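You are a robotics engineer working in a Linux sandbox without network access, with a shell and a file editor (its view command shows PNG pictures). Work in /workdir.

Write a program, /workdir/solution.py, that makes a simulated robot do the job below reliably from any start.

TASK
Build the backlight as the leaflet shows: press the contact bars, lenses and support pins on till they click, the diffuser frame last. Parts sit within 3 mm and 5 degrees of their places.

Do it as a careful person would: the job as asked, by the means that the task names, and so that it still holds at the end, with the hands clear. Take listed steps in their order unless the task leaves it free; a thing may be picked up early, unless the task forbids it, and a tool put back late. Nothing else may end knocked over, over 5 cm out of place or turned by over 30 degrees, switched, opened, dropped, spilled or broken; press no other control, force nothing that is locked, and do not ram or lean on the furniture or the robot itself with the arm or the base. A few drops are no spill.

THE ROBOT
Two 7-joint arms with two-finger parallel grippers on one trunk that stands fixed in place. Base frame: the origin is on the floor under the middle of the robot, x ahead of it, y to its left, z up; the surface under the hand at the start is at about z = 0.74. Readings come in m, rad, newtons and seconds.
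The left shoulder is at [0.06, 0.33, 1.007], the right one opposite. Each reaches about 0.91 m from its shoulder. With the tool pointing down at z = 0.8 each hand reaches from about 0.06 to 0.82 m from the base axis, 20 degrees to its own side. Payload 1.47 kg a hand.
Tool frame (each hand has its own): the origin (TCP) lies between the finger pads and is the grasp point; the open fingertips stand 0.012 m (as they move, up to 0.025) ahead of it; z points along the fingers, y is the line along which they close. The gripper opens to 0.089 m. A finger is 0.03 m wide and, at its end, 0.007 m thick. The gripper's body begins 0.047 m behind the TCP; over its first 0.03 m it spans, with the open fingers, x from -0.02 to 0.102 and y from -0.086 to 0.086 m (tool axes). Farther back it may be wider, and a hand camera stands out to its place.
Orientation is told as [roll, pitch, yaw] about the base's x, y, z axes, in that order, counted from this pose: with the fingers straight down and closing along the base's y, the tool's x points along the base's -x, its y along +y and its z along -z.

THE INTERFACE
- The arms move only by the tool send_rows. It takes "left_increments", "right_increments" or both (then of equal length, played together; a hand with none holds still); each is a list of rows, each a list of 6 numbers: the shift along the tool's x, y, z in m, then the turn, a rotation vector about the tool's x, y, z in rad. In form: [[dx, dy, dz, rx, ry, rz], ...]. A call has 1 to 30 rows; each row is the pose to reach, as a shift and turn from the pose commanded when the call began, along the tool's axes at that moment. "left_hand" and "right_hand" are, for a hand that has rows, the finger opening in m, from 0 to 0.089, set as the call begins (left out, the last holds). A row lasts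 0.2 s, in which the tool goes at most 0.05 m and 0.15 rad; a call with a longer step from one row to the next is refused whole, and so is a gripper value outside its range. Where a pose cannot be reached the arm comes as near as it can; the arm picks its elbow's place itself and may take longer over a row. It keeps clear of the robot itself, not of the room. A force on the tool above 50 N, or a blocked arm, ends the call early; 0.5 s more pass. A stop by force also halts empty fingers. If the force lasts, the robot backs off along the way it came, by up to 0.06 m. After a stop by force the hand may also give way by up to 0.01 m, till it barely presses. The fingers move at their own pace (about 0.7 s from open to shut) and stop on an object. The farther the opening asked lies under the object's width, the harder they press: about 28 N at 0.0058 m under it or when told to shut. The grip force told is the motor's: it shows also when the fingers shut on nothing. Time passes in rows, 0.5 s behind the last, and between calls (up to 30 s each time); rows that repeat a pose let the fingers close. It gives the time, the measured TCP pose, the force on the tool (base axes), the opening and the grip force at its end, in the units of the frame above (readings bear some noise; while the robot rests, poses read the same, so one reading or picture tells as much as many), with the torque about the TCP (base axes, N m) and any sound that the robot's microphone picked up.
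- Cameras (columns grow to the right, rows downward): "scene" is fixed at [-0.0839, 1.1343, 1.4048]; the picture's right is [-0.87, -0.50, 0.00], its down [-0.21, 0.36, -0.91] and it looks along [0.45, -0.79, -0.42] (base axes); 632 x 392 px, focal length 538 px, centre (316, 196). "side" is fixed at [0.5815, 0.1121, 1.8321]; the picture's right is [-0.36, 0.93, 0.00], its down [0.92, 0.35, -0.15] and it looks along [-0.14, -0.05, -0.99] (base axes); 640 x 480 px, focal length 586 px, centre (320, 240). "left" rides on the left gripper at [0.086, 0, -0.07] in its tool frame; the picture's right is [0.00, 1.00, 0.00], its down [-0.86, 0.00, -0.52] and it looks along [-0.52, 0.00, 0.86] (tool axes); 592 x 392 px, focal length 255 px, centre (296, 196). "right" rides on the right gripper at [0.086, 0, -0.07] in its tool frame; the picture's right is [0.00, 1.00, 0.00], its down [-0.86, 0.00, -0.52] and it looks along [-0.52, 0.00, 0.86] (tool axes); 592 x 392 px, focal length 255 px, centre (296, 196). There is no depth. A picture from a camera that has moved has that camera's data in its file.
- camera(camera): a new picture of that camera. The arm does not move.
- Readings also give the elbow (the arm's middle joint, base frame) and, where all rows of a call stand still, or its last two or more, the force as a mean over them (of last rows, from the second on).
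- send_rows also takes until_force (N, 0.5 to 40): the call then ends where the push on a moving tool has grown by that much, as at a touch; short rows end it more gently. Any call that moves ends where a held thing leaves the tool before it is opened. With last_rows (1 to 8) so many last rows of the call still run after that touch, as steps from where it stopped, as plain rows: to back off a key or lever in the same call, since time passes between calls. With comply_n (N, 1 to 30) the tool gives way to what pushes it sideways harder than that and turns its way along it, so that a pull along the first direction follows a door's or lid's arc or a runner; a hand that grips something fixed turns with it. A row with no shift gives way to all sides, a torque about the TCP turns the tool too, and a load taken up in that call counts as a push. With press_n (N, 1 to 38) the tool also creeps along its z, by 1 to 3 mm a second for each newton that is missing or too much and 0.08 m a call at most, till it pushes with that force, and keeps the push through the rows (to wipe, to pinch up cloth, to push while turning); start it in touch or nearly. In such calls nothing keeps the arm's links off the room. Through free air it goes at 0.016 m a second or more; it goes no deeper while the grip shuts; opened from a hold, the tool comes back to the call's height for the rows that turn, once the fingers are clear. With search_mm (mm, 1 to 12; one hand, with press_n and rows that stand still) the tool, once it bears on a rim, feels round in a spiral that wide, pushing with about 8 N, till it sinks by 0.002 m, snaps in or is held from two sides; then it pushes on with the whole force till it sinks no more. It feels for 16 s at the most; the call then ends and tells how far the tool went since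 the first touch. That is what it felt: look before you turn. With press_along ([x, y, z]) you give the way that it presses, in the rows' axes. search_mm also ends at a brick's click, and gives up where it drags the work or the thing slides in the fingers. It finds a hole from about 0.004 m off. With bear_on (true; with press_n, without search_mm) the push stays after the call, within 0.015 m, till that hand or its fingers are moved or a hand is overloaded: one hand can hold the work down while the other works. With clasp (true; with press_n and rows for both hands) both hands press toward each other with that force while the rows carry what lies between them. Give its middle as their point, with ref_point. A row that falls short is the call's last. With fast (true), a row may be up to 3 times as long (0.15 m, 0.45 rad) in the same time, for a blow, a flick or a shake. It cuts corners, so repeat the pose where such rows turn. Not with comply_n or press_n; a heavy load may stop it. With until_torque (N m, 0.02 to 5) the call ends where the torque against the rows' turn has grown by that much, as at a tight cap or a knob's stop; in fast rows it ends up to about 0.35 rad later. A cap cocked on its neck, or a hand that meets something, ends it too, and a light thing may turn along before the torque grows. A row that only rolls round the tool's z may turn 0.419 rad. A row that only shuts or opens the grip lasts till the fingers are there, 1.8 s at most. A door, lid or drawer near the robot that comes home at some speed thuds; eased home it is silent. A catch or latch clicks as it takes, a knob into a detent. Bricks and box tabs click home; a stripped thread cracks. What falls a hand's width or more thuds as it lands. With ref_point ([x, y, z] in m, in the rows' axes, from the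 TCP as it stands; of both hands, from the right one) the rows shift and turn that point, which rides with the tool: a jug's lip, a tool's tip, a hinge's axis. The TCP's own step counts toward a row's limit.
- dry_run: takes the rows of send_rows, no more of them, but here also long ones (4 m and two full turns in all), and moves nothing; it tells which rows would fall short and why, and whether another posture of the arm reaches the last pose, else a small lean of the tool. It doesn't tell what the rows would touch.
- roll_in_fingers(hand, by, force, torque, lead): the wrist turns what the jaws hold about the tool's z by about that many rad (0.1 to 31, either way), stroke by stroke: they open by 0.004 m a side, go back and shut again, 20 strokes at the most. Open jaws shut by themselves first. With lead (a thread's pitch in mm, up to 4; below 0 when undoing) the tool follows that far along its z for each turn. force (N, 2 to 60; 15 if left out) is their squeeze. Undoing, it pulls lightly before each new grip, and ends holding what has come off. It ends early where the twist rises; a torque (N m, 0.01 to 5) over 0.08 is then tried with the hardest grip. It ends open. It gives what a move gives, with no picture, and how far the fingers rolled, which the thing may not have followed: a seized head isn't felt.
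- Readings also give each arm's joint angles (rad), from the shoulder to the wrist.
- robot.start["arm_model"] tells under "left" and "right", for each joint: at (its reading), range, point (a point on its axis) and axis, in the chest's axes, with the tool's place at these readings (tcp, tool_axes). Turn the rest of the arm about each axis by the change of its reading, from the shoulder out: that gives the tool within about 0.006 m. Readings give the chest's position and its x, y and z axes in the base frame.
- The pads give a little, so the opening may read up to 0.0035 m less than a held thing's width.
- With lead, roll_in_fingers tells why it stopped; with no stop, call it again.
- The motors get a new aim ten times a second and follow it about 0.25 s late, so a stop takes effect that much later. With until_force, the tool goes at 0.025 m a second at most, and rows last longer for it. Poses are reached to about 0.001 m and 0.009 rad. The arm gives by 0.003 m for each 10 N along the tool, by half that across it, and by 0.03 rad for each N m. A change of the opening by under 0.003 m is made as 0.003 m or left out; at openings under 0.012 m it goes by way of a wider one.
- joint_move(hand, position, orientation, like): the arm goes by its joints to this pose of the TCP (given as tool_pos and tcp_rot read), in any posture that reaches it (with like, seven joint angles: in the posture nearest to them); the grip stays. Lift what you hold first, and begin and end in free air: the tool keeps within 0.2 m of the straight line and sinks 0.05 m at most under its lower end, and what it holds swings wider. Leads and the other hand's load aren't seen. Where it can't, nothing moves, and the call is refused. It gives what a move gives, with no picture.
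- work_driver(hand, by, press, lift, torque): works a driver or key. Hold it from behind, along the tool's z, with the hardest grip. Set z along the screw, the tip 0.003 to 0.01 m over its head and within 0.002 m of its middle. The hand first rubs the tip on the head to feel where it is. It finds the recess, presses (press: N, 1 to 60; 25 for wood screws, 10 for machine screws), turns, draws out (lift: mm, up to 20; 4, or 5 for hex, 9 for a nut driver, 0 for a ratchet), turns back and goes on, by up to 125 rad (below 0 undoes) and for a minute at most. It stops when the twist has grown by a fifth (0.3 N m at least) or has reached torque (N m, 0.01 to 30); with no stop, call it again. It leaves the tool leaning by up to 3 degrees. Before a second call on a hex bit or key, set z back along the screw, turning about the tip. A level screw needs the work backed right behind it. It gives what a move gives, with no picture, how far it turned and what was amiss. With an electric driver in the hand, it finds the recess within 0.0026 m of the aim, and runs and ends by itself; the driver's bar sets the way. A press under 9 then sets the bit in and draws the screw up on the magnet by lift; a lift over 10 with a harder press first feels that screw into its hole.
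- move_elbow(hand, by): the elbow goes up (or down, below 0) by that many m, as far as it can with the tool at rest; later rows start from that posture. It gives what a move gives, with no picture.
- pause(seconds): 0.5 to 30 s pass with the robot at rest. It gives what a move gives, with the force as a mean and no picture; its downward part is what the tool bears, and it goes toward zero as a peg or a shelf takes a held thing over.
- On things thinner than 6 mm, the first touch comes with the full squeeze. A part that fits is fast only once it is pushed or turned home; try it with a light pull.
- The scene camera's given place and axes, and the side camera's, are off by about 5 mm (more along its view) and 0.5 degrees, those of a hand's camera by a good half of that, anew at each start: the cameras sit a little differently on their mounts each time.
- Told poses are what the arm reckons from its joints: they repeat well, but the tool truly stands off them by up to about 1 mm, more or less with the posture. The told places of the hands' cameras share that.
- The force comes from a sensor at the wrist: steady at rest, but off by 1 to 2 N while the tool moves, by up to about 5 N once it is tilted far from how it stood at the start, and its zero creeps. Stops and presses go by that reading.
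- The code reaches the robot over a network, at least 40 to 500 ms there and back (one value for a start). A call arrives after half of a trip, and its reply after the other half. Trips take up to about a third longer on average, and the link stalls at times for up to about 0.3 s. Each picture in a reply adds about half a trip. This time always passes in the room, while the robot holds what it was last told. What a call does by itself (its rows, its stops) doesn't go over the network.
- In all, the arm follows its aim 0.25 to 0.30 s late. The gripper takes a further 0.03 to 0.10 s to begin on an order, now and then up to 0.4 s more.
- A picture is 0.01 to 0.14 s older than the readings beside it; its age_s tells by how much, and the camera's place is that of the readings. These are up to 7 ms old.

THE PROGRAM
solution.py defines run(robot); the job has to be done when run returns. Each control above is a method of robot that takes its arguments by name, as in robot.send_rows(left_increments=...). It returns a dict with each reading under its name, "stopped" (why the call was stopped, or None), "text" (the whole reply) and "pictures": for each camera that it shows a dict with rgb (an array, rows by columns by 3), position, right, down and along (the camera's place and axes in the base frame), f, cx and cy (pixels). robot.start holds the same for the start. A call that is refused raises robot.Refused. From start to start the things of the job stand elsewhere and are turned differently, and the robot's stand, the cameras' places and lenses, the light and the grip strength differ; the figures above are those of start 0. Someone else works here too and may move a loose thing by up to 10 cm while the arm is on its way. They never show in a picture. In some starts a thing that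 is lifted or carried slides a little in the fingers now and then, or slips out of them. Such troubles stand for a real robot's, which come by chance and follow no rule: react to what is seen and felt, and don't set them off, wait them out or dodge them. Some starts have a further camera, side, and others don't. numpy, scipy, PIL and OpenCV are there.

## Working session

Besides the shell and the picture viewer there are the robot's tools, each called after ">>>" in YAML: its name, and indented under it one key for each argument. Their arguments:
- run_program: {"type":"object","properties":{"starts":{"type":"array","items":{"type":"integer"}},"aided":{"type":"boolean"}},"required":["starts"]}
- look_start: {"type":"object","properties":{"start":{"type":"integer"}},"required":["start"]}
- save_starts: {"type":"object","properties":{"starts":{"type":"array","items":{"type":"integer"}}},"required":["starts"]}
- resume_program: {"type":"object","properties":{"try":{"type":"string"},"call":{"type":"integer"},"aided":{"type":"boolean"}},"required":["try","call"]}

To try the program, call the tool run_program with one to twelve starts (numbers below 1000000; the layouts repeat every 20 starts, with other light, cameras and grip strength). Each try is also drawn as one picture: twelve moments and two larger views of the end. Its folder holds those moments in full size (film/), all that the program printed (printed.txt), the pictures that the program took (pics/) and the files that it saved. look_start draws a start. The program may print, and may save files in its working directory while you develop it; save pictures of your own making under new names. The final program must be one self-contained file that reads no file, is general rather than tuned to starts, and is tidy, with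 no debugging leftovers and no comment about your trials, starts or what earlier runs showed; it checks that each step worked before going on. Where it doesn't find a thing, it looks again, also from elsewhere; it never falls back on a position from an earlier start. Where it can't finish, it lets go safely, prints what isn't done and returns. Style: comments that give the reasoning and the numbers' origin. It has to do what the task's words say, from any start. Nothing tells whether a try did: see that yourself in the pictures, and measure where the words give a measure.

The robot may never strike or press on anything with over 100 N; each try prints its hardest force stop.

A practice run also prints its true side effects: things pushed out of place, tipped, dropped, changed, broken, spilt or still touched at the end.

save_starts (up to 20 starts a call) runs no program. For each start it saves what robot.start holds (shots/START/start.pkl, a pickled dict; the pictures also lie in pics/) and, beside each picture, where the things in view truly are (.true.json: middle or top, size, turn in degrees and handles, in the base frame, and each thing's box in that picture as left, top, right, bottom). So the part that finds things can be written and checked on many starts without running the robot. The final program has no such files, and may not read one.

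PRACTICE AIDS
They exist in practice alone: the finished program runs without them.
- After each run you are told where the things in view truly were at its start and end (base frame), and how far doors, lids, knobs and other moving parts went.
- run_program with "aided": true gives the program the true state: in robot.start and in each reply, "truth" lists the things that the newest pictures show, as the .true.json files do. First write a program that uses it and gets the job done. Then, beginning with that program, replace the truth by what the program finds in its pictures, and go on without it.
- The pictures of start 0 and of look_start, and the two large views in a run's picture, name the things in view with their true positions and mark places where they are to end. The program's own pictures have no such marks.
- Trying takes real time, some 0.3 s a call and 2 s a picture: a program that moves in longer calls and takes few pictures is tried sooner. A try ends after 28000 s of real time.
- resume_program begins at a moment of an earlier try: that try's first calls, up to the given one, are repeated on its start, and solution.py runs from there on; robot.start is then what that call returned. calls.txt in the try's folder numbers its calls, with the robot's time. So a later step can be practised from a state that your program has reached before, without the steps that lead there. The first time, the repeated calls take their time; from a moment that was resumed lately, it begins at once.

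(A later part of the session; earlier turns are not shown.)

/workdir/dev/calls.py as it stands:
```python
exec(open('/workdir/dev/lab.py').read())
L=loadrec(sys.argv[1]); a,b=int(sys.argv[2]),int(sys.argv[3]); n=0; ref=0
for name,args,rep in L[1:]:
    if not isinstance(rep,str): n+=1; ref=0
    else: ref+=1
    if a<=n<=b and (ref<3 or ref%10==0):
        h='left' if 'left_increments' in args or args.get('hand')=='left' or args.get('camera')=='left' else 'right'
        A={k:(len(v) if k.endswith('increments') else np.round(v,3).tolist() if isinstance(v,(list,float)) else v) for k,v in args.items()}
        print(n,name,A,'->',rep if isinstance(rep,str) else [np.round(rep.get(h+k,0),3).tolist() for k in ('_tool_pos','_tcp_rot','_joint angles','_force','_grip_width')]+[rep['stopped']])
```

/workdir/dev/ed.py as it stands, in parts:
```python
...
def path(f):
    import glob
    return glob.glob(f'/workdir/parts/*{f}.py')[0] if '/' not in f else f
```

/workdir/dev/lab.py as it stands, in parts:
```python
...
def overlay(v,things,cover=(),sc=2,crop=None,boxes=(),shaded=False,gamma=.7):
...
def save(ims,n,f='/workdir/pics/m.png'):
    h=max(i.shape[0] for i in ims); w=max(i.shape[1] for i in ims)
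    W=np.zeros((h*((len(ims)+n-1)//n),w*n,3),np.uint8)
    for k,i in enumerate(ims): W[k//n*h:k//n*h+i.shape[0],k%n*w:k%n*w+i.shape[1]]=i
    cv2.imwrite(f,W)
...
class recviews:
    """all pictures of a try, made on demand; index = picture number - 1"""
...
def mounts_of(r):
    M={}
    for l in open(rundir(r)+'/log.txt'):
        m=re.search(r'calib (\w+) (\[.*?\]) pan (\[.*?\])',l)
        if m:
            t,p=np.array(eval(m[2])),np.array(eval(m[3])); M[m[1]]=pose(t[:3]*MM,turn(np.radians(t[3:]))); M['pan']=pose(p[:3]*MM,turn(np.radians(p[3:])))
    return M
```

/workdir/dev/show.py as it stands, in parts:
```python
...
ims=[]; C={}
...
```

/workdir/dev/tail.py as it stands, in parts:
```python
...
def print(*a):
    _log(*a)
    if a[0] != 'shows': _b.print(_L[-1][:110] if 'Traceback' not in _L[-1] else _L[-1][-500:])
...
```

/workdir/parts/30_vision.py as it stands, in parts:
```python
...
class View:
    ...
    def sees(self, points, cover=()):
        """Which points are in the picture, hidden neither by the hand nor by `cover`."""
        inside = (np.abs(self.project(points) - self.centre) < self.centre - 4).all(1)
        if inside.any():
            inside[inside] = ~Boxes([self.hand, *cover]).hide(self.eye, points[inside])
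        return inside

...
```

View /workdir/runs/020_start119/film.png

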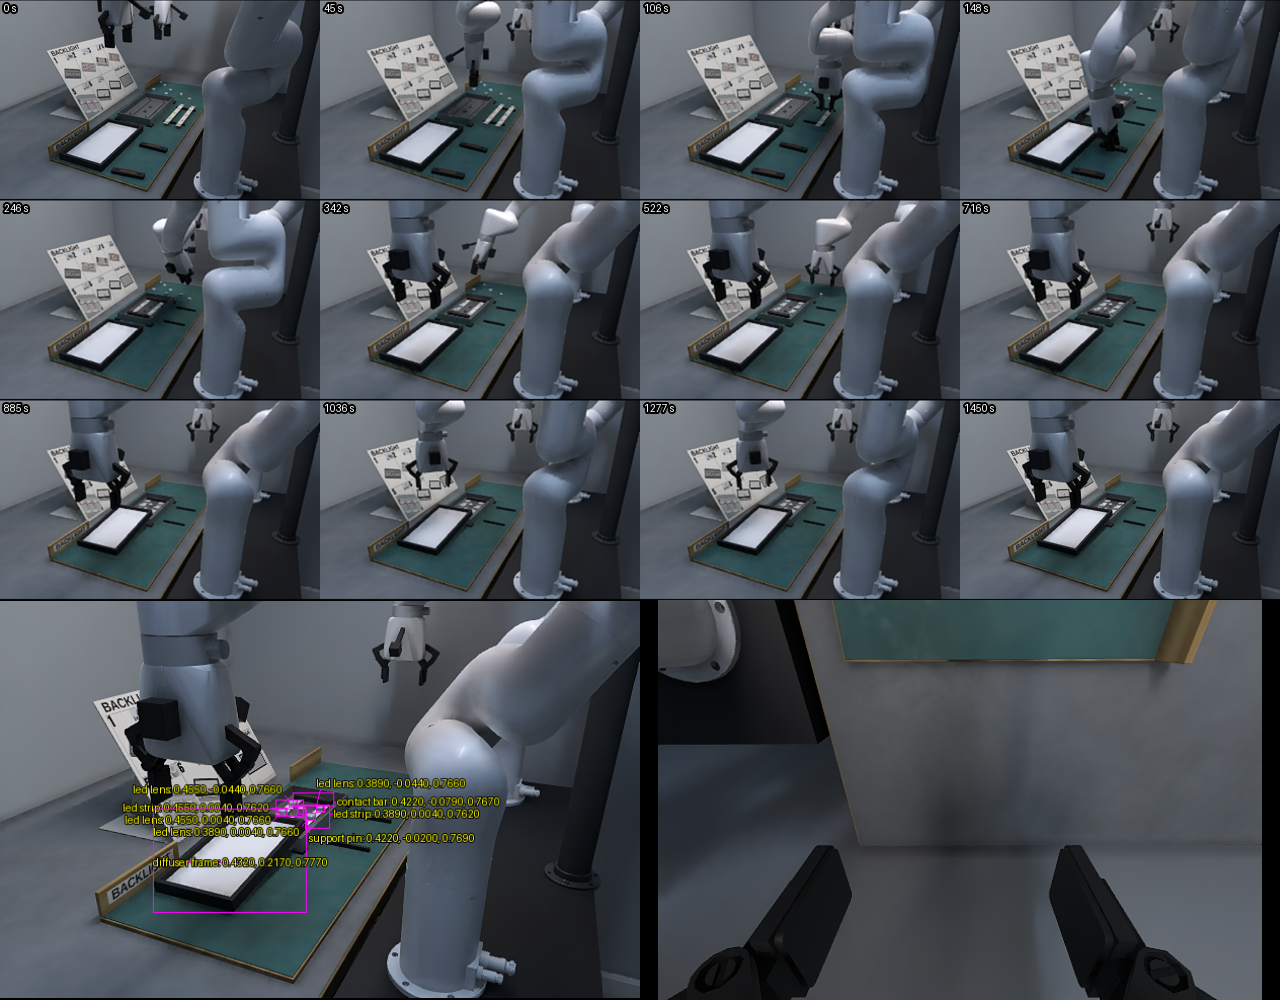

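```bash
cd /workdir; grep -B3 -m2 "no grip fits" runs/020_start117/log.txt | cut -c1-200; grep -B3 -m2 "no grip fits" runs/020_start105/log.txt | cut -c1-200; grep -B9 -A12 "something lies" runs/020_start112/log.txt | cut -c1-200; grep -h "confirm pin\|plan.*stand\|plan.*relay\|plan.*prop" runs/020_start1{19,12,09}/log.txt | cut -c1-170 | head -30; cat dev/lab.py
```

```text
[343 p61 528s] confirm pin [328.4, -333.1, 757.4] t90 h55.8 -> pin [328.4, -332.9, 756.9] t90 h-119.5 s0.76  TRUE pin err[0.3, 0.4, -0.1] t90 y-29.0
[351 p63 543s] confirm pin [569.5, -485.3, 743.5] t0 h0.0 -> lens [571.2, -480.1, 749.8] t52 h-69.2 s0.68  TRUE lens err[0.2, -0.1, 0.8] t54 y-158.0
[351 p63 543s]   plan None
[351 p63 543s] Setback: no grip fits the lens where it lies.
[359 p65 558s] confirm lens [571.2, -480.1, 749.8] t52 h-69.2 -> lens [570.7, -479.9, 748.7] t55 h-80.6 s0.68  TRUE lens err[-0.3, 0.1, -0.3] t54 y-158.0
[359 p65 558s]   plan None
[359 p65 558s] Setback: no grip fits the lens where it lies.
[362 p67 580s] SEATED pin [472.0, -121.1, 764.5] t0 h0.0  TRUE pin err[0.0, -0.1, -0.3] t0 y-35.0
[370 p69 591s] confirm pin [566.0, -384.9, 757.2] t90 h-124.9 -> pin [566.3, -385.0, 756.9] t90 h-124.9 s0.76  TRUE pin err[-0.1, -0.5, -0.1] t90 y-34.0
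[370 p69 591s]   plan None
[370 p69 591s] Setback: no grip fits the support pin where it lies.
[378 p71 604s] confirm pin [566.3, -385.0, 756.9] t90 h-124.9 -> pin [566.3, -384.8, 757.0] t90 h-124.9 s0.74  TRUE pin err[-0.2, -0.3, -0.0] t90 y-34.0
[378 p71 604s]   plan None
[378 p71 604s] Setback: no grip fits the support pin where it lies.
[597 p101 1094s] SEATED pin [522.6, -69.2, 764.6] t0 h0.0  TRUE pin err[0.6, -1.2, -0.1] t0 y-120.0
[601 p102 1101s] confirm frame [533.9, 242.7, 761.1] t0 h-0.1 -> frame [534.6, 242.0, 761.5] t0 h-0.1 s0.66  TRUE frame err[1.6, -1.0, 0.5] t0 y-90.0
[609 p103 1117s]   plan left seat (0, 0, 0) open17 grip [464.0, 242.0, 788.0] yaw90 lean0 release [451.0, -44.0, 807.0] yaw90 lean0
[610 p104 1117s]   refit True frame [531.5, 241.2, 761.6] t0 h-0.1  TRUE frame err[-1.5, -1.8, 0.6] t0 y-90.0
[612 p104 1122s]     send_rows  touch [461.9, 240.9, 785.3] [0.0, 0.9, 0.8]
[615 p104 1128s]   picked [-0.3, -70.2, 37.2, 127.3, -127.3, -0.0] w 0.0081
[617 p105 1132s]   held s0.28 [-0.3, -70.2, 37.1, -127.2, 127.1, -0.3]  TRUE frame err[0.7, -2.0, 8.6] t3 y-90.0 pan [521.7, -43.9, 749.3, 0.0, 0.0, -0.0]
[622 p105 1138s]   lower from [521.3, -43.0, 782.1]
[623 p105 1139s]     send_rows  touch [451.3, -44.0, 818.0] [0.2, 0.8, -1.5]
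[623 p105 1139s] Setback: something lies on the diffuser frame's seat.
[625 p105 1144s]   lower from [531.4, 241.5, 770.2]
[626 p105 1148s]     send_rows  touch [461.9, 242.0, 793.0] [1.2, 0.5, -1.2]
[632 p106 1156s] confirm frame [532.2, 242.2, 767.0] t0 h-0.1 -> frame [531.0, 243.6, 761.1] t0 h-0.2 s0.80  TRUE frame err[0.0, -0.4, 0.1] t0 y-90.0
[638 p107 1166s]   plan left seat (0, 0, 0) open17 grip [461.0, 244.0, 787.0] yaw90 lean0 release [451.0, -44.0, 806.0] yaw90 lean0
[639 p108 1166s]   refit True frame [531.0, 243.2, 761.0] t0 h-0.2  TRUE frame err[-0.0, -0.8, 0.0] t0 y-90.0
[645 p108 1177s]     send_rows  touch [461.8, 243.2, 785.1] [0.6, 0.6, -0.1]
[648 p108 1182s]   picked [-0.0, -70.2, 37.0, -127.2, 127.2, -0.0] w 0.0081
[650 p109 1185s]   held s0.95 [0.2, -70.4, 37.4, 127.3, -126.9, 0.2]  TRUE frame err[-0.4, -0.5, -0.5] t0 y-90.0 pan [521.5, -43.6, 749.0, 0.0, 0.0, -0.0]
[651 p109 1187s]   lower from [521.7, -43.4, 782.1]
[652 p109 1190s]     send_rows  touch [451.2, -44.4, 808.6] [0.5, 0.2, -0.4]
[656 p110 1196s] shows True
[659 p110 1204s]     send_rows  touch [521.6, -43.5, 805.6] [0.6, 0.2, -0.1]
[340 p58 528s] confirm pin [352.4, -210.7, 754.5] t0 h0.0 -> pin [352.5, -210.6, 753.7] t0 h0.0 s0.83  TRUE pin err[-0.5, -0.6, -1.0] t0 y-90.0
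[378 p65 592s] confirm pin [551.8, -350.0, 745.9] t90 h75.4 -> pin [551.8, -349.4, 746.5] t90 h-106.9 s0.79  TRUE pin err[-0.4, -1.5, -0.5] t90 y-107.0
[382 p65 599s]   plan right relay (6, -11, -6) open27 grip [563.0, -357.0, 768.0] yaw-197 lean-6 release [300.0, -11.0, 777.0] yaw-240 lean-6
[401 p68 629s] confirm pin [296.9, 3.1, 756.6] t90 h-150.1 -> pin [296.5, 5.6, 756.8] t90 h-151.1 s0.74  TRUE pin err[0.7, -0.5, -0.2] t85 y107.0
[407 p68 642s]   plan left stand (0, -11, 0) open23 grip [287.0, 0.0, 776.0] yaw29 lean0 release [262.0, -105.0, 776.0] yaw90 lean60
[428 p71 673s] confirm pin [261.8, -116.6, 753.9] t0 h0.0 -> pin [261.7, -114.6, 753.9] t0 h0.0 s0.59  TRUE pin err[-0.3, -0.6, -0.8] t0 y107.0
[253 p47 467s]   plan right prop (0, -7.5, -6) open27 grip [610.0, -461.0, 768.0] yaw-255 lean-6 release [367.0, -6.0, 776.0] yaw-90 lean65
[451 p79 818s] confirm pin [453.8, -261.9, 753.9] t0 h0.0 -> pin [453.3, -260.5, 754.8] t0 h0.0 s0.78  TRUE pin err[0.3, -0.5, 0.1] t0 y-90.0
[500 p88 910s] confirm pin [551.9, 23.7, 769.3] t90 h-91.6 -> None  TRUE lens err[-3.2, 16.5, 3.3] t0 y-72.0
[516 p92 942s] confirm pin [649.6, -273.2, 747.4] t90 h-99.5 -> pin [649.3, -273.5, 747.4] t90 h-100.0 s0.71  TRUE pin err[0.6, -1.7, 0.4] t90 y-101.0
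[528 p92 962s]   plan right relay (6, -11, -6) open27 grip [662.0, -280.0, 769.0] yaw-190 lean-6 release [388.0, -34.0, 778.0] yaw-30 lean-6
[552 p95 1004s] confirm pin [397.1, -44.6, 757.2] t90 h59.9 -> pin [398.5, -45.3, 757.5] t90 h59.6 s0.79  TRUE pin err[0.7, -0.6, 0.5] t90 y-31.0
[556 p95 1013s]   plan right stand (0, -11, 0) open23 grip [404.0, -36.0, 777.0] yaw-120 lean0 release [392.0, 65.0, 777.0] yaw-120 lean60
[575 p98 1049s] confirm pin [398.3, 75.7, 754.6] t0 h0.0 -> pin [396.8, 72.6, 755.1] t0 h0.0 s0.72  TRUE pin err[0.8, -0.4, 0.3] t0 y-109.0
[142 p27 268s]   plan right prop (0, -7.5, 0) open27 grip [707.0, -104.0, 766.0] yaw-0 lean0 release [417.0, 47.0, 774.0] yaw-90 lean65
[305 p55 562s] confirm pin [623.6, -98.7, 760.4] t90 h1.8 -> None  TRUE lens err[44.8, 27.4, 6.4] t0 y-65.0
[414 p74 758s] confirm pin [504.0, -212.6, 753.6] t0 h0.0 -> pin [503.3, -209.9, 754.9] t0 h0.0 s0.85  TRUE pin err[0.3, 0.1, 0.1] t0 y-90.0
[503 p83 918s]   plan left stand (0, -11, 0) open23 grip [394.0, -287.0, 777.0] yaw27 lean0 release [412.0, 16.0, 776.0] yaw-270 lean60
[522 p86 953s] confirm pin [412.2, 4.8, 755.0] t0 h0.0 -> pin [412.7, 7.5, 754.8] t0 h0.0 s0.78  TRUE pin err[-0.3, -0.5, 0.0] t0 y77.0
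import glob,pickle,sys,time,json,os
exec(''.join(open(f).read() for f in sorted(glob.glob('/workdir/parts/*.py'))))
np.set_printoptions(precision=2,suppress=True,linewidth=160)
R0=np.diag([-1.,1,-1])
def told(P): return pose(P['position'],turn(rotation_vector(np.column_stack([P['right'],P['down'],P['along']]))))
def load(f): return pickle.load(open(f,'rb'))
def oldview(f,mount=np.eye(4),h='right'):
    P=load(f); s=P['state']; tool=pose(s[h+'_tool_pos'],Rotation.from_euler('xyz',s[h+'_tcp_rot']).as_matrix()@R0)
    v=View(P,tool,inverse(tool)@told(P)@mount,s[h+'_grip_width']); v.truth=P.get('truth'); v.name=f[-12:-4]; return v
def from_truth(t):
    sh={'led strip':STRIP,'contact bar':BAR,'led lens':LENS,'support pin':PIN,'diffuser frame':FRAME,'backlight pan':PAN}.get(t['name'])
    if sh is None: return None
    hz={STRIP:2,BAR:5.5,LENS:4.5,PIN:8.75,FRAME:11,PAN:14}[sh]*MM; a=np.radians(t['yaw'])
    R=turn([0,0,a+(0 if sh is BAR or sh.round else np.pi/2)])
    if t['tilt'] and sh.round: R=R@turn([0,np.radians(t['tilt']),0])
    return Thing(sh,pose(np.array(t['centre'])-hz*R[:,2],R))
def overlay(v,things,cover=(),sc=2,crop=None,boxes=(),shaded=False,gamma=.7):
    im=cv2.resize(v.rgb,None,fx=sc,fy=sc,interpolation=cv2.INTER_CUBIC); im=(np.clip(im/255,0,1)**gamma*255).astype('uint8')[:,:,::-1].copy()
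    S=lambda p:tuple(np.round(((p+.5)*sc-.5)*16).astype(int))
    for t in things:
        p,n,l=v.edges(t,cover,shaded)
        if not len(p): continue
        o,c=v.match(p,n,l,2)
        for q,oo,cc in zip(v.project(p),o,c): cv2.circle(im,S(q),12,(0,255,0) if abs(oo)<.7 and cc>.4 else (0,0,255),-1,cv2.LINE_AA,4)
    for F,B in boxes:
        for b in B:
            c=carry(F,corners_of(b))
            for i in range(8):
                for j in(1,2,4):
                    if not i&j:
                        L=np.linspace(c[i],c[i|j],20); L=L[v.local(L)[:,2]>.02]
                        if len(L)>1: cv2.line(im,S(v.project(L[0])),S(v.project(L[-1])),(255,0,255),1,cv2.LINE_AA,4)
    if crop is not None:
        (u,w),r=v.project(np.array(crop[0])),crop[1]; im=cv2.getRectSubPix(im,(2*r*sc,2*r*sc),(float(u*sc),float(w*sc)))
    cv2.putText(im,getattr(v,'name',''),(3,12),0,.45,(0,255,255),1)
    return im
def save(ims,n,f='/workdir/pics/m.png'):
    h=max(i.shape[0] for i in ims); w=max(i.shape[1] for i in ims)
    W=np.zeros((h*((len(ims)+n-1)//n),w*n,3),np.uint8)
    for k,i in enumerate(ims): W[k//n*h:k//n*h+i.shape[0],k%n*w:k%n*w+i.shape[1]]=i
    cv2.imwrite(f,W)
def tw(F): return np.r_[F[:3,3]*1000,np.degrees(Rotation.from_matrix(F[:3,:3]).as_rotvec())]
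def rundir(r): return sorted(glob.glob(f'/workdir/runs/{r}*'))[0] if not os.path.isdir(r) else r
import zlib
def picfiles(r): return sorted((f for f in glob.glob(rundir(r)+'/pics/*.png') if not os.path.basename(f).startswith('000_')),key=lambda f:int(os.path.basename(f).split('_')[0]))
def loadrec(r): return pickle.loads(zlib.decompress(open(rundir(r)+'/rec.pkl','rb').read()))
def decode(rep,r):
    rep=dict(rep); rep['pictures']={c:dict(p,rgb=cv2.imread(picfiles(r)[p['rgb']])[:,:,::-1].copy()) for c,p in rep['pictures'].items()}; return rep
def jsonviews(r):
    out=[]
    for f in picfiles(r):
        P=json.load(open(f[:-3]+'json')); P['rgb']=cv2.imread(f)[:,:,::-1].copy(); v=View(P,told(P)@inverse(CAMERA),CAMERA,.088); v.name=f'p{len(out)+1}'; out.append(v)
    return out
class recviews:
    """all pictures of a try, made on demand; index = picture number - 1"""
    def __init__(s,r,mounts={}):
        R={}; s.items=[]; s.r=r; s.mounts=mounts; s.files=picfiles(r)
        for name,args,rep in loadrec(r):
            if isinstance(rep,str): continue
            R.update(rep)
            if name=='camera':
                h=args['camera']; s.items.append((h,pose(R[h+'_tool_pos'],Rotation.from_euler('xyz',R[h+'_tcp_rot']).as_matrix()@R0),R[h+'_grip_width'],rep))
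    def __len__(s): return len(s.items)
    def __getitem__(s,k):
        if isinstance(k,slice): return [s[i] for i in range(len(s))[k]]
        h,tool,w,rep=s.items[k]; P=rep['pictures'][h]; P=dict(P,rgb=cv2.imread(s.files[P['rgb']])[:,:,::-1].copy())
        v=View(P,tool,(inverse(tool)@told(P) if os.path.basename(rundir(s.r))<'015' else CAMERA)@s.mounts.get(h,np.eye(4)),w)
        v.truth=rep.get('truth'); v.h=h; v.w=w; v.name=f'p{k+1}'; return v
class End(BaseException): pass
class Replay:
    replay=True
    class Refused(Exception): pass
    def __init__(s,r,stop=10**9): s.log=loadrec(r); s.start=dict(s.log[0][2],pictures={h:json.load(open(f'{rundir(r)}/pics/000_{h}.json')) for h in ('left','right')}); s.k=1; s.r=r; s.stop=stop
    def __getattr__(s,name):
        def call(**a):
            if s.k>=len(s.log) or s.k>s.stop: raise End('end')
            n,args,rep=s.log[s.k]
            if n!=name: raise End(f'diverged at {s.k}: {name} vs {n}')
            s.k+=1
            if isinstance(rep,str): raise s.Refused(rep)
            return decode(rep,s.r)
        return call
def replay(r,stop=10**9,patch=None):
    """runs the try's own solution.py on its recorded replies; gives its namespace, with the job as J"""
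    N={'__name__':'x'}; exec(open(rundir(r)+'/solution.py').read(),N); N['_wrap'](N['Job'],'__init__',lambda _,j,*a:N.update(J=j))
    if patch: patch(N)
    try: N['run'](Replay(r,stop))
    except End as e: print(e)
    return N
def mounts_of(r):
    M={}
    for l in open(rundir(r)+'/log.txt'):
        m=re.search(r'calib (\w+) (\[.*?\]) pan (\[.*?\])',l)
        if m:
            t,p=np.array(eval(m[2])),np.array(eval(m[3])); M[m[1]]=pose(t[:3]*MM,turn(np.radians(t[3:]))); M['pan']=pose(p[:3]*MM,turn(np.radians(p[3:])))
    return M
```

```bash
cd /workdir; cat > dev/held.py <<'E'
import re,sys,glob,numpy as np
for f in sorted(sum((glob.glob(f'/workdir/runs/{a}*/log.txt') for a in sys.argv[1:]),[])):
    pk=None
    for l in open(f):
        m=re.search(r'picked (\[.*?\])',l)
        if m: pk=np.array(eval(m[1]))
        m=re.search(r'held s([\d.]+) (\[.*?\])\s+TRUE (\w+) err(\[.*?\]) t(\d+)',l)
        if m and pk is not None:
            d=np.array(eval(m[2]))[:3]-pk[:3]; e=np.array(eval(m[4]))
            if np.abs(d).max()>1.5 or np.abs(e).max()>1.6 or float(m[1])<.5 or int(m[5])>1: print(f.split('/')[-2],l.split(']')[0],m[3],'s',m[1],'moved',d.round(1),'err',e,'tilt',m[5])
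E
python dev/held.py 018 019 020; cat dev/show.py; cat > dev/t30.py <<'E'
exec(open('/workdir/dev/lab.py').read())
r='020_start115'; V=recviews(r,mounts_of(r)); ims=[]
p=np.array([.330,.095,.758])
for k in range(24,60):
    v=V[k]
    if v.sees(p[None])[0] and np.linalg.norm(v.eye-p)<.33: ims.append(overlay(v,[],sc=2,crop=(p,75)))
print(len(ims)); save(ims[:8],4)
E
python dev/t30.py
```

```text
019_start60 [329 p64 530s lens s 0.80 moved [ 0.  -0.2 -0.1] err [-1.7  0.5 -0. ] tilt 0
019_start62 [118 p24 196s bar s 0.68 moved [-0.5 -0.   0.4] err [-1.7  0.2 -1.5] tilt 0
019_start69 [275 p47 410s lens s 0.67 moved [-0.1 -0.3 -0.3] err [-0.2 -0.5  0.6] tilt 2
019_start69 [335 p54 500s lens s 0.63 moved [ 0.2 -0.1 -0.9] err [-0.1  0.3  0.6] tilt 2
019_start69 [357 p56 538s lens s 0.58 moved [-0.2 -0.1 -1.3] err [ 0.2 -0.5  1.1] tilt 3
019_start69 [406 p61 616s lens s 0.65 moved [-1.  -0.4 -0.3] err [ 0.5 -1.2 -0.4] tilt 2
019_start69 [413 p62 640s lens s 0.68 moved [-0.9 -0.2 -0.4] err [ 0.3 -1.4 -0.7] tilt 2
019_start69 [420 p63 648s lens s 0.60 moved [-1.3 -0.4 -0.4] err [ 0.1 -1.  -0.3] tilt 3
019_start69 [429 p64 673s lens s 0.67 moved [-1.  -0.3 -0.4] err [ 0.3 -1.5 -0.4] tilt 3
019_start69 [440 p65 685s lens s 0.66 moved [-1.2 -0.4 -0.5] err [ 0.1 -1.6 -0.5] tilt 3
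019_start69 [505 p73 791s lens s 0.66 moved [-0.1  0.  -0.3] err [-0.  -0.1  0.5] tilt 2
019_start69 [527 p75 830s lens s 0.65 moved [ 0.  -0.3 -0.8] err [-0.7 -0.3  1.3] tilt 2
019_start69 [547 p77 866s lens s 0.61 moved [-0.1 -0.3 -1.1] err [-0.5 -0.1  0.8] tilt 3
019_start69 [612 p84 980s lens s 0.51 moved [-3.2 -0.2 -0.9] err [-1.2 -3.5 -3.1] tilt 2
019_start69 [621 p85 1006s lens s 0.57 moved [-3.5 -0.3 -1. ] err [-1.1 -3.7 -2.6] tilt 1
019_start69 [632 p86 1018s lens s 0.55 moved [-4.2 -0.2 -1. ] err [-0.8 -3.8 -2.9] tilt 4
019_start69 [696 p93 1129s lens s 0.60 moved [ 0.  -0.  -0.8] err [ 0.4 -0.1  1. ] tilt 2
019_start69 [718 p95 1167s lens s 0.60 moved [-0.6 -0.  -1.2] err [ 0.4 -0.8  0.9] tilt 3
019_start69 [823 p107 1335s lens s 0.63 moved [ 0.1 -0.1 -0.8] err [0.1 0.2 0.8] tilt 2
019_start69 [842 p109 1371s lens s 0.57 moved [-1.  -0.3 -1.2] err [-0.8 -1.4 -0.5] tilt 3
019_start69 [906 p116 1484s lens s 0.65 moved [-0.1 -0.1 -1. ] err [0.7 0.1 1.4] tilt 2
019_start69 [928 p118 1522s lens s 0.62 moved [-0.1 -0.1 -1.3] err [-0.2  0.3  1.6] tilt 2
020_start109 [90 p20 176s bar s 0.73 moved [-0.6  0.1  0.3] err [-0.8 -0.8 -1.7] tilt 0
020_start109 [333 p61 616s lens s 0.80 moved [-1.6  0.  -0.1] err [ 0.2  0.8 -1. ] tilt 0
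020_start112 [97 p21 186s bar s 0.65 moved [-1.2  0.   0.1] err [-1.7 -0.6 -1.2] tilt 0
020_start112 [192 p37 354s lens s 0.44 moved [0.4 0.1 0. ] err [ 1.2 -0.9  0.2] tilt 0
020_start112 [307 p54 568s lens s 0.31 moved [-0.6 -0.1  0.2] err [ 0.5 -1.8 -1.1] tilt 0
020_start112 [617 p105 1132s frame s 0.28 moved [ 0.   0.  -0.1] err [ 0.7 -2.   8.6] tilt 3
020_start114 [280 p49 521s lens s 0.49 moved [-0.2  0.2  0.1] err [ 0.2 -0.1  0.3] tilt 0
020_start115 [97 p21 188s bar s 0.67 moved [-0.8  0.   0.7] err [-1.8 -0.  -1.3] tilt 0
020_start117 [58 p14 106s strip s 0.76 moved [-0.3 -0.   1.6] err [-0.2 -0.2  0.4] tilt 0
020_start117 [62 p15 111s strip s 0.76 moved [-0.3 -0.   1.7] err [-0.1  0.   0.5] tilt 0
020_start117 [195 p36 308s lens s 0.70 moved [-1.2  0.  -0.2] err [-1.3  1.9 -0.1] tilt 0
020_start117 [287 p51 444s lens s 0.41 moved [0.3 0.3 0.2] err [-0.1  0.2 -0.6] tilt 0
020_start117 [319 p56 491s lens s 0.48 moved [-0.1  0.1 -0.1] err [-0.3 -0.4  0.2] tilt 0
exec(open('/workdir/dev/lab.py').read())
# show.py cols scale run:pic ...
ims=[]; C={}
for a in sys.argv[3:]:
    r,k=a.split(':')
    if r not in C: C[r]=recviews(r,mounts_of(r))
    v=C[r][int(k)-1]; ims.append(overlay(v,[],sc=float(sys.argv[2])))
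save(ims,int(sys.argv[1]))
11
```

View /workdir/pics/m.png

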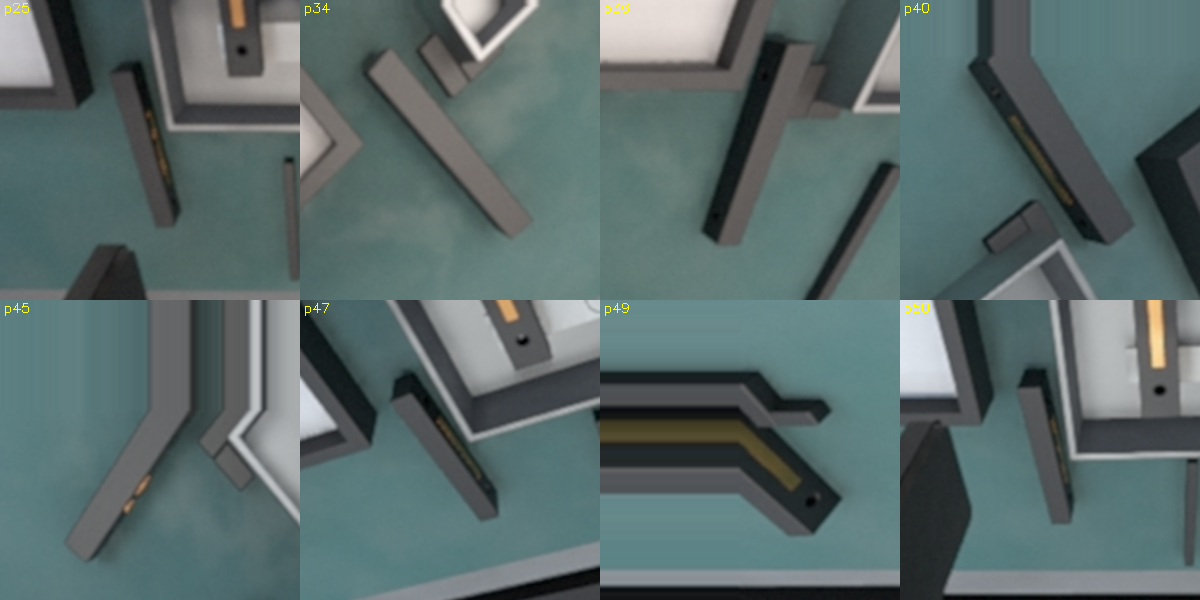

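```bash
cd /workdir; python dev/show.py 2 1 020_start112:105 020_start112:109 020_start119:78 020_start119:79; python dev/calls.py 020_start112 613 624 | cut -c1-200
```

```text
613 send_rows {'left_increments': 2} -> [[0.462, 0.241, 0.787], [0.002, -0.002, 1.569], [0.382, 0.148, -0.161, 2.459, 0.044, 0.539, -1.386], [0.2, 0.6, -0.6], 0.016, None]
614 send_rows {'left_increments': 4, 'left_hand': 0.0} -> [[0.462, 0.241, 0.787], [0.004, -0.002, 1.569], [0.382, 0.148, -0.161, 2.457, 0.044, 0.541, -1.388], [0.3, 0.7, 0.4], 0.008, None]
615 send_rows {'left_increments': 4} -> [[0.461, 0.241, 0.827], [0.007, -0.002, 1.569], [0.382, 0.042, -0.164, 2.438, 0.009, 0.667, -1.361], [0.5, 0.5, -1.8], 0.008, None]
616 send_rows {'left_increments': 14} -> [[0.451, -0.044, 0.826], [-0.005, 0.0, 1.569], [0.684, 0.408, 0.087, 1.93, -0.054, 0.799, -0.771], [0.5, 0.7, -1.2], 0.008, None]
617 camera {'camera': 'left'} -> [0, 0, 0, 0, 0, None]
618 send_rows {'left_increments': 2} -> [[0.452, -0.044, 0.82], [0.0, 0.009, 1.569], [0.675, 0.421, 0.091, 1.937, -0.044, 0.778, -0.782], [0.7, 0.2, -0.8], 0.008, None]
619 send_rows {'left_increments': 1} -> [[0.452, -0.044, 0.819], [0.0, 0.008, 1.568], [0.675, 0.421, 0.093, 1.937, -0.044, 0.78, -0.784], [0.4, 0.2, -0.8], 0.008, None]
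620 send_rows {'left_increments': 1} -> [[0.452, -0.044, 0.82], [-0.004, -0.007, 1.567], [0.686, 0.424, 0.086, 1.929, -0.059, 0.792, -0.768], [0.0, 1.0, -0.5], 0.008, None]
621 send_rows {'left_increments': 1} -> [[0.451, -0.043, 0.819], [0.003, 0.002, 1.569], [0.677, 0.422, 0.091, 1.932, -0.049, 0.789, -0.778], [0.7, 0.5, -1.1], 0.008, None]
622 send_rows {'left_increments': 1} -> [[0.451, -0.043, 0.82], [0.003, 0.0, 1.569], [0.677, 0.424, 0.091, 1.932, -0.049, 0.791, -0.778], [0.2, 0.8, -1.0], 0.008, None]
623 send_rows {'until_force': 3.0, 'left_increments': 17} -> [[0.451, -0.044, 0.818], [0.004, 0.007, 1.571], [0.675, 0.426, 0.093, 1.936, -0.045, 0.782, -0.78], [0.2, 0.8, -1.5], 0.008, "stopped in ro
624 send_rows {'left_increments': 3} -> [[0.452, -0.044, 0.838], [0.007, -0.009, 1.571], [0.677, 0.4, 0.094, 1.904, -0.049, 0.85, -0.775], [0.4, 0.6, -2.2], 0.008, None]
```

View /workdir/pics/m.png

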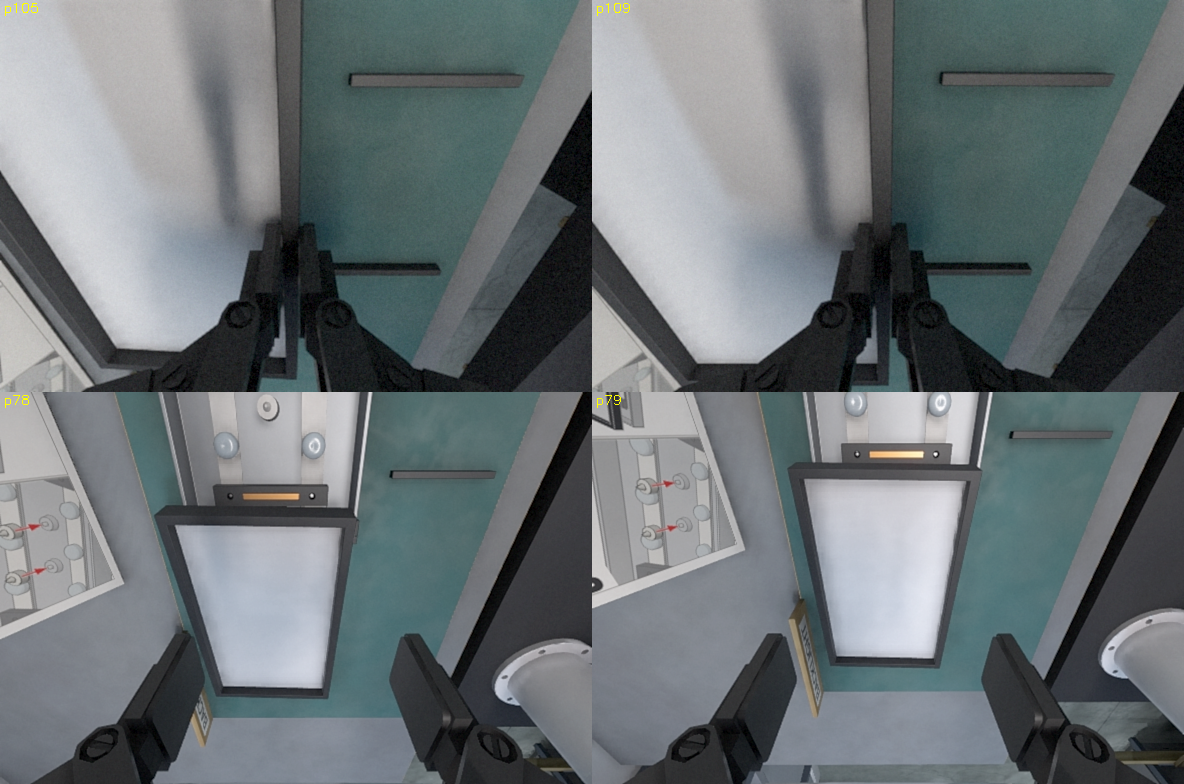

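```bash
cd /workdir; python dev/show.py 2 1 020_start112:13 020_start115:13 020_start119:13 020_start103:17
```

```text
(no output)
```

View /workdir/pics/m.png

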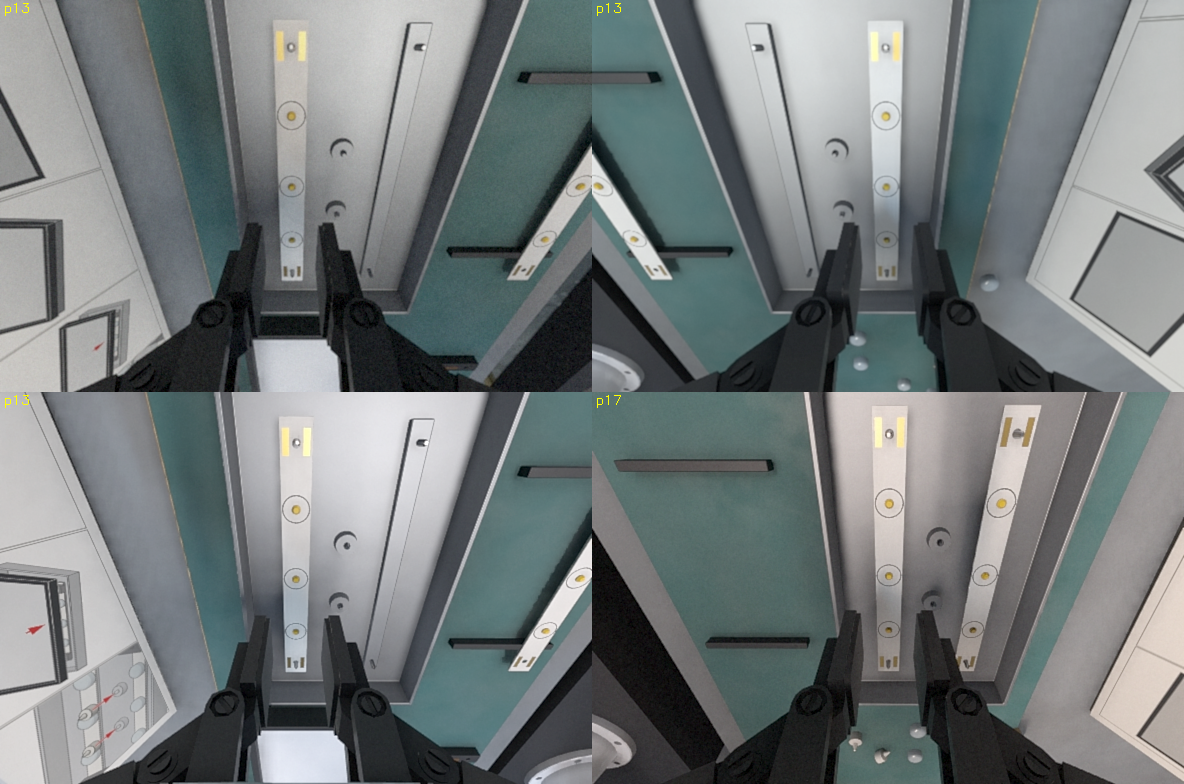

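```bash
cd /workdir
cp -r parts /tmp/parts_020; cat dev/ed.py; cat dev/resume.py; cat dev/x4.py | head -40
```

```text
def sub(f, a, b, n=1):
    f = path(f); s = open(f).read(); assert s.count(a) == n, (f, a, s.count(a)); open(f, 'w').write(s.replace(a, b))
def cut(f, a, b, new):
    f = path(f); s = open(f).read(); i = s.index(a); j = s.index(b, i) if b else len(s); open(f, 'w').write(s[:i] + new + s[j:])
def path(f):
    import glob
    return glob.glob(f'/workdir/parts/*{f}.py')[0] if '/' not in f else f

# dev: rebuild the job's state for resume_program
def _resume(robot, r, seated):
    import zlib, json
    d = '/workdir/runs/' + r
    first = _pk.loads(zlib.decompress(open(d + '/rec.pkl', 'rb').read()))[0][2]
    start = dict(first, pictures={h: json.load(open(f'{d}/pics/000_{h}.json')) for h in ('left', 'right')})
    now = {k: v for k, v in robot.start.items() if k not in ('arm_model', 'pictures')}
    robot.start = start
    job = Job(robot)
    job.arms[0].readings.update(now)
    job.arms[0].note(robot.pause(seconds=0.5))
    for l in open(d + '/log.txt'):
        m = re.search(r'calib (\w+) (\[.*?\]) pan (\[.*?\])', l)
        F = lambda t: pose(np.array(eval(t)[:3]) * MM, turn(np.radians(eval(t)[3:])))
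        if m:
            job.arms[m[1] == 'left'].mount = CAMERA @ F(m[2]); job.scene.pan = Thing(PAN, F(m[3]))
        m = re.search(r'leaflet (\[.*?\])', l)
        if m: job.scene.leaflet = Thing(LEAFLET, job.scene.pan.frame @ F(m[1]))
    for a in job.arms:
        a.aim = a.rest if distance(a.tool, a.rest) < 0.005 else a.tool
    job.scene.seated = list(seated); job.scene.begin_search()
    return job

def _run(robot):
    job = _resume(robot, '017_start61', SEATS[-1:]); sc = job.scene; arm = job.arms[0]
    for x, y, z, forces in ((-60, -200, 0, (10, 30)), (0, 0, 31.5, (10, 25, 37))):
        goal = pose(sc.at(x, y, z) + (fingertip(0) + 0.012) * UP, attitude(-1.57))
        print('fly', job.fly(arm, shifted(goal, 0.03 * UP), 0)); arm.move(goal); arm.lower(0.010, 0.008)
        for f in forces:
            r = arm.send([arm.aim] * 15, press_n=f); print(f, arm.tool[2, 3], arm.force); arm.aim = arm.tool
            r = arm.send([arm.aim] * 8, press_n=1); print(1, arm.tool[2, 3], arm.force); arm.aim = arm.tool
        arm.rise(0.05)
    goal = pose(sc.at(-70, 0, 21 + 12.5) + fingertip(0.008) * UP, attitude(-np.pi / 2))
    job.fly(arm, shifted(goal, 0.04 * UP), 0.018); arm.align(shifted(goal, .02 * UP)); arm.lower(0.02, 0); arm.grip(0); print(arm.opening, arm.force)
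    for k in range(5):
        arm.send([shifted(arm.aim, 1.5 * MM * UP)] * 3); print(arm.tool[2, 3], arm.force)
```

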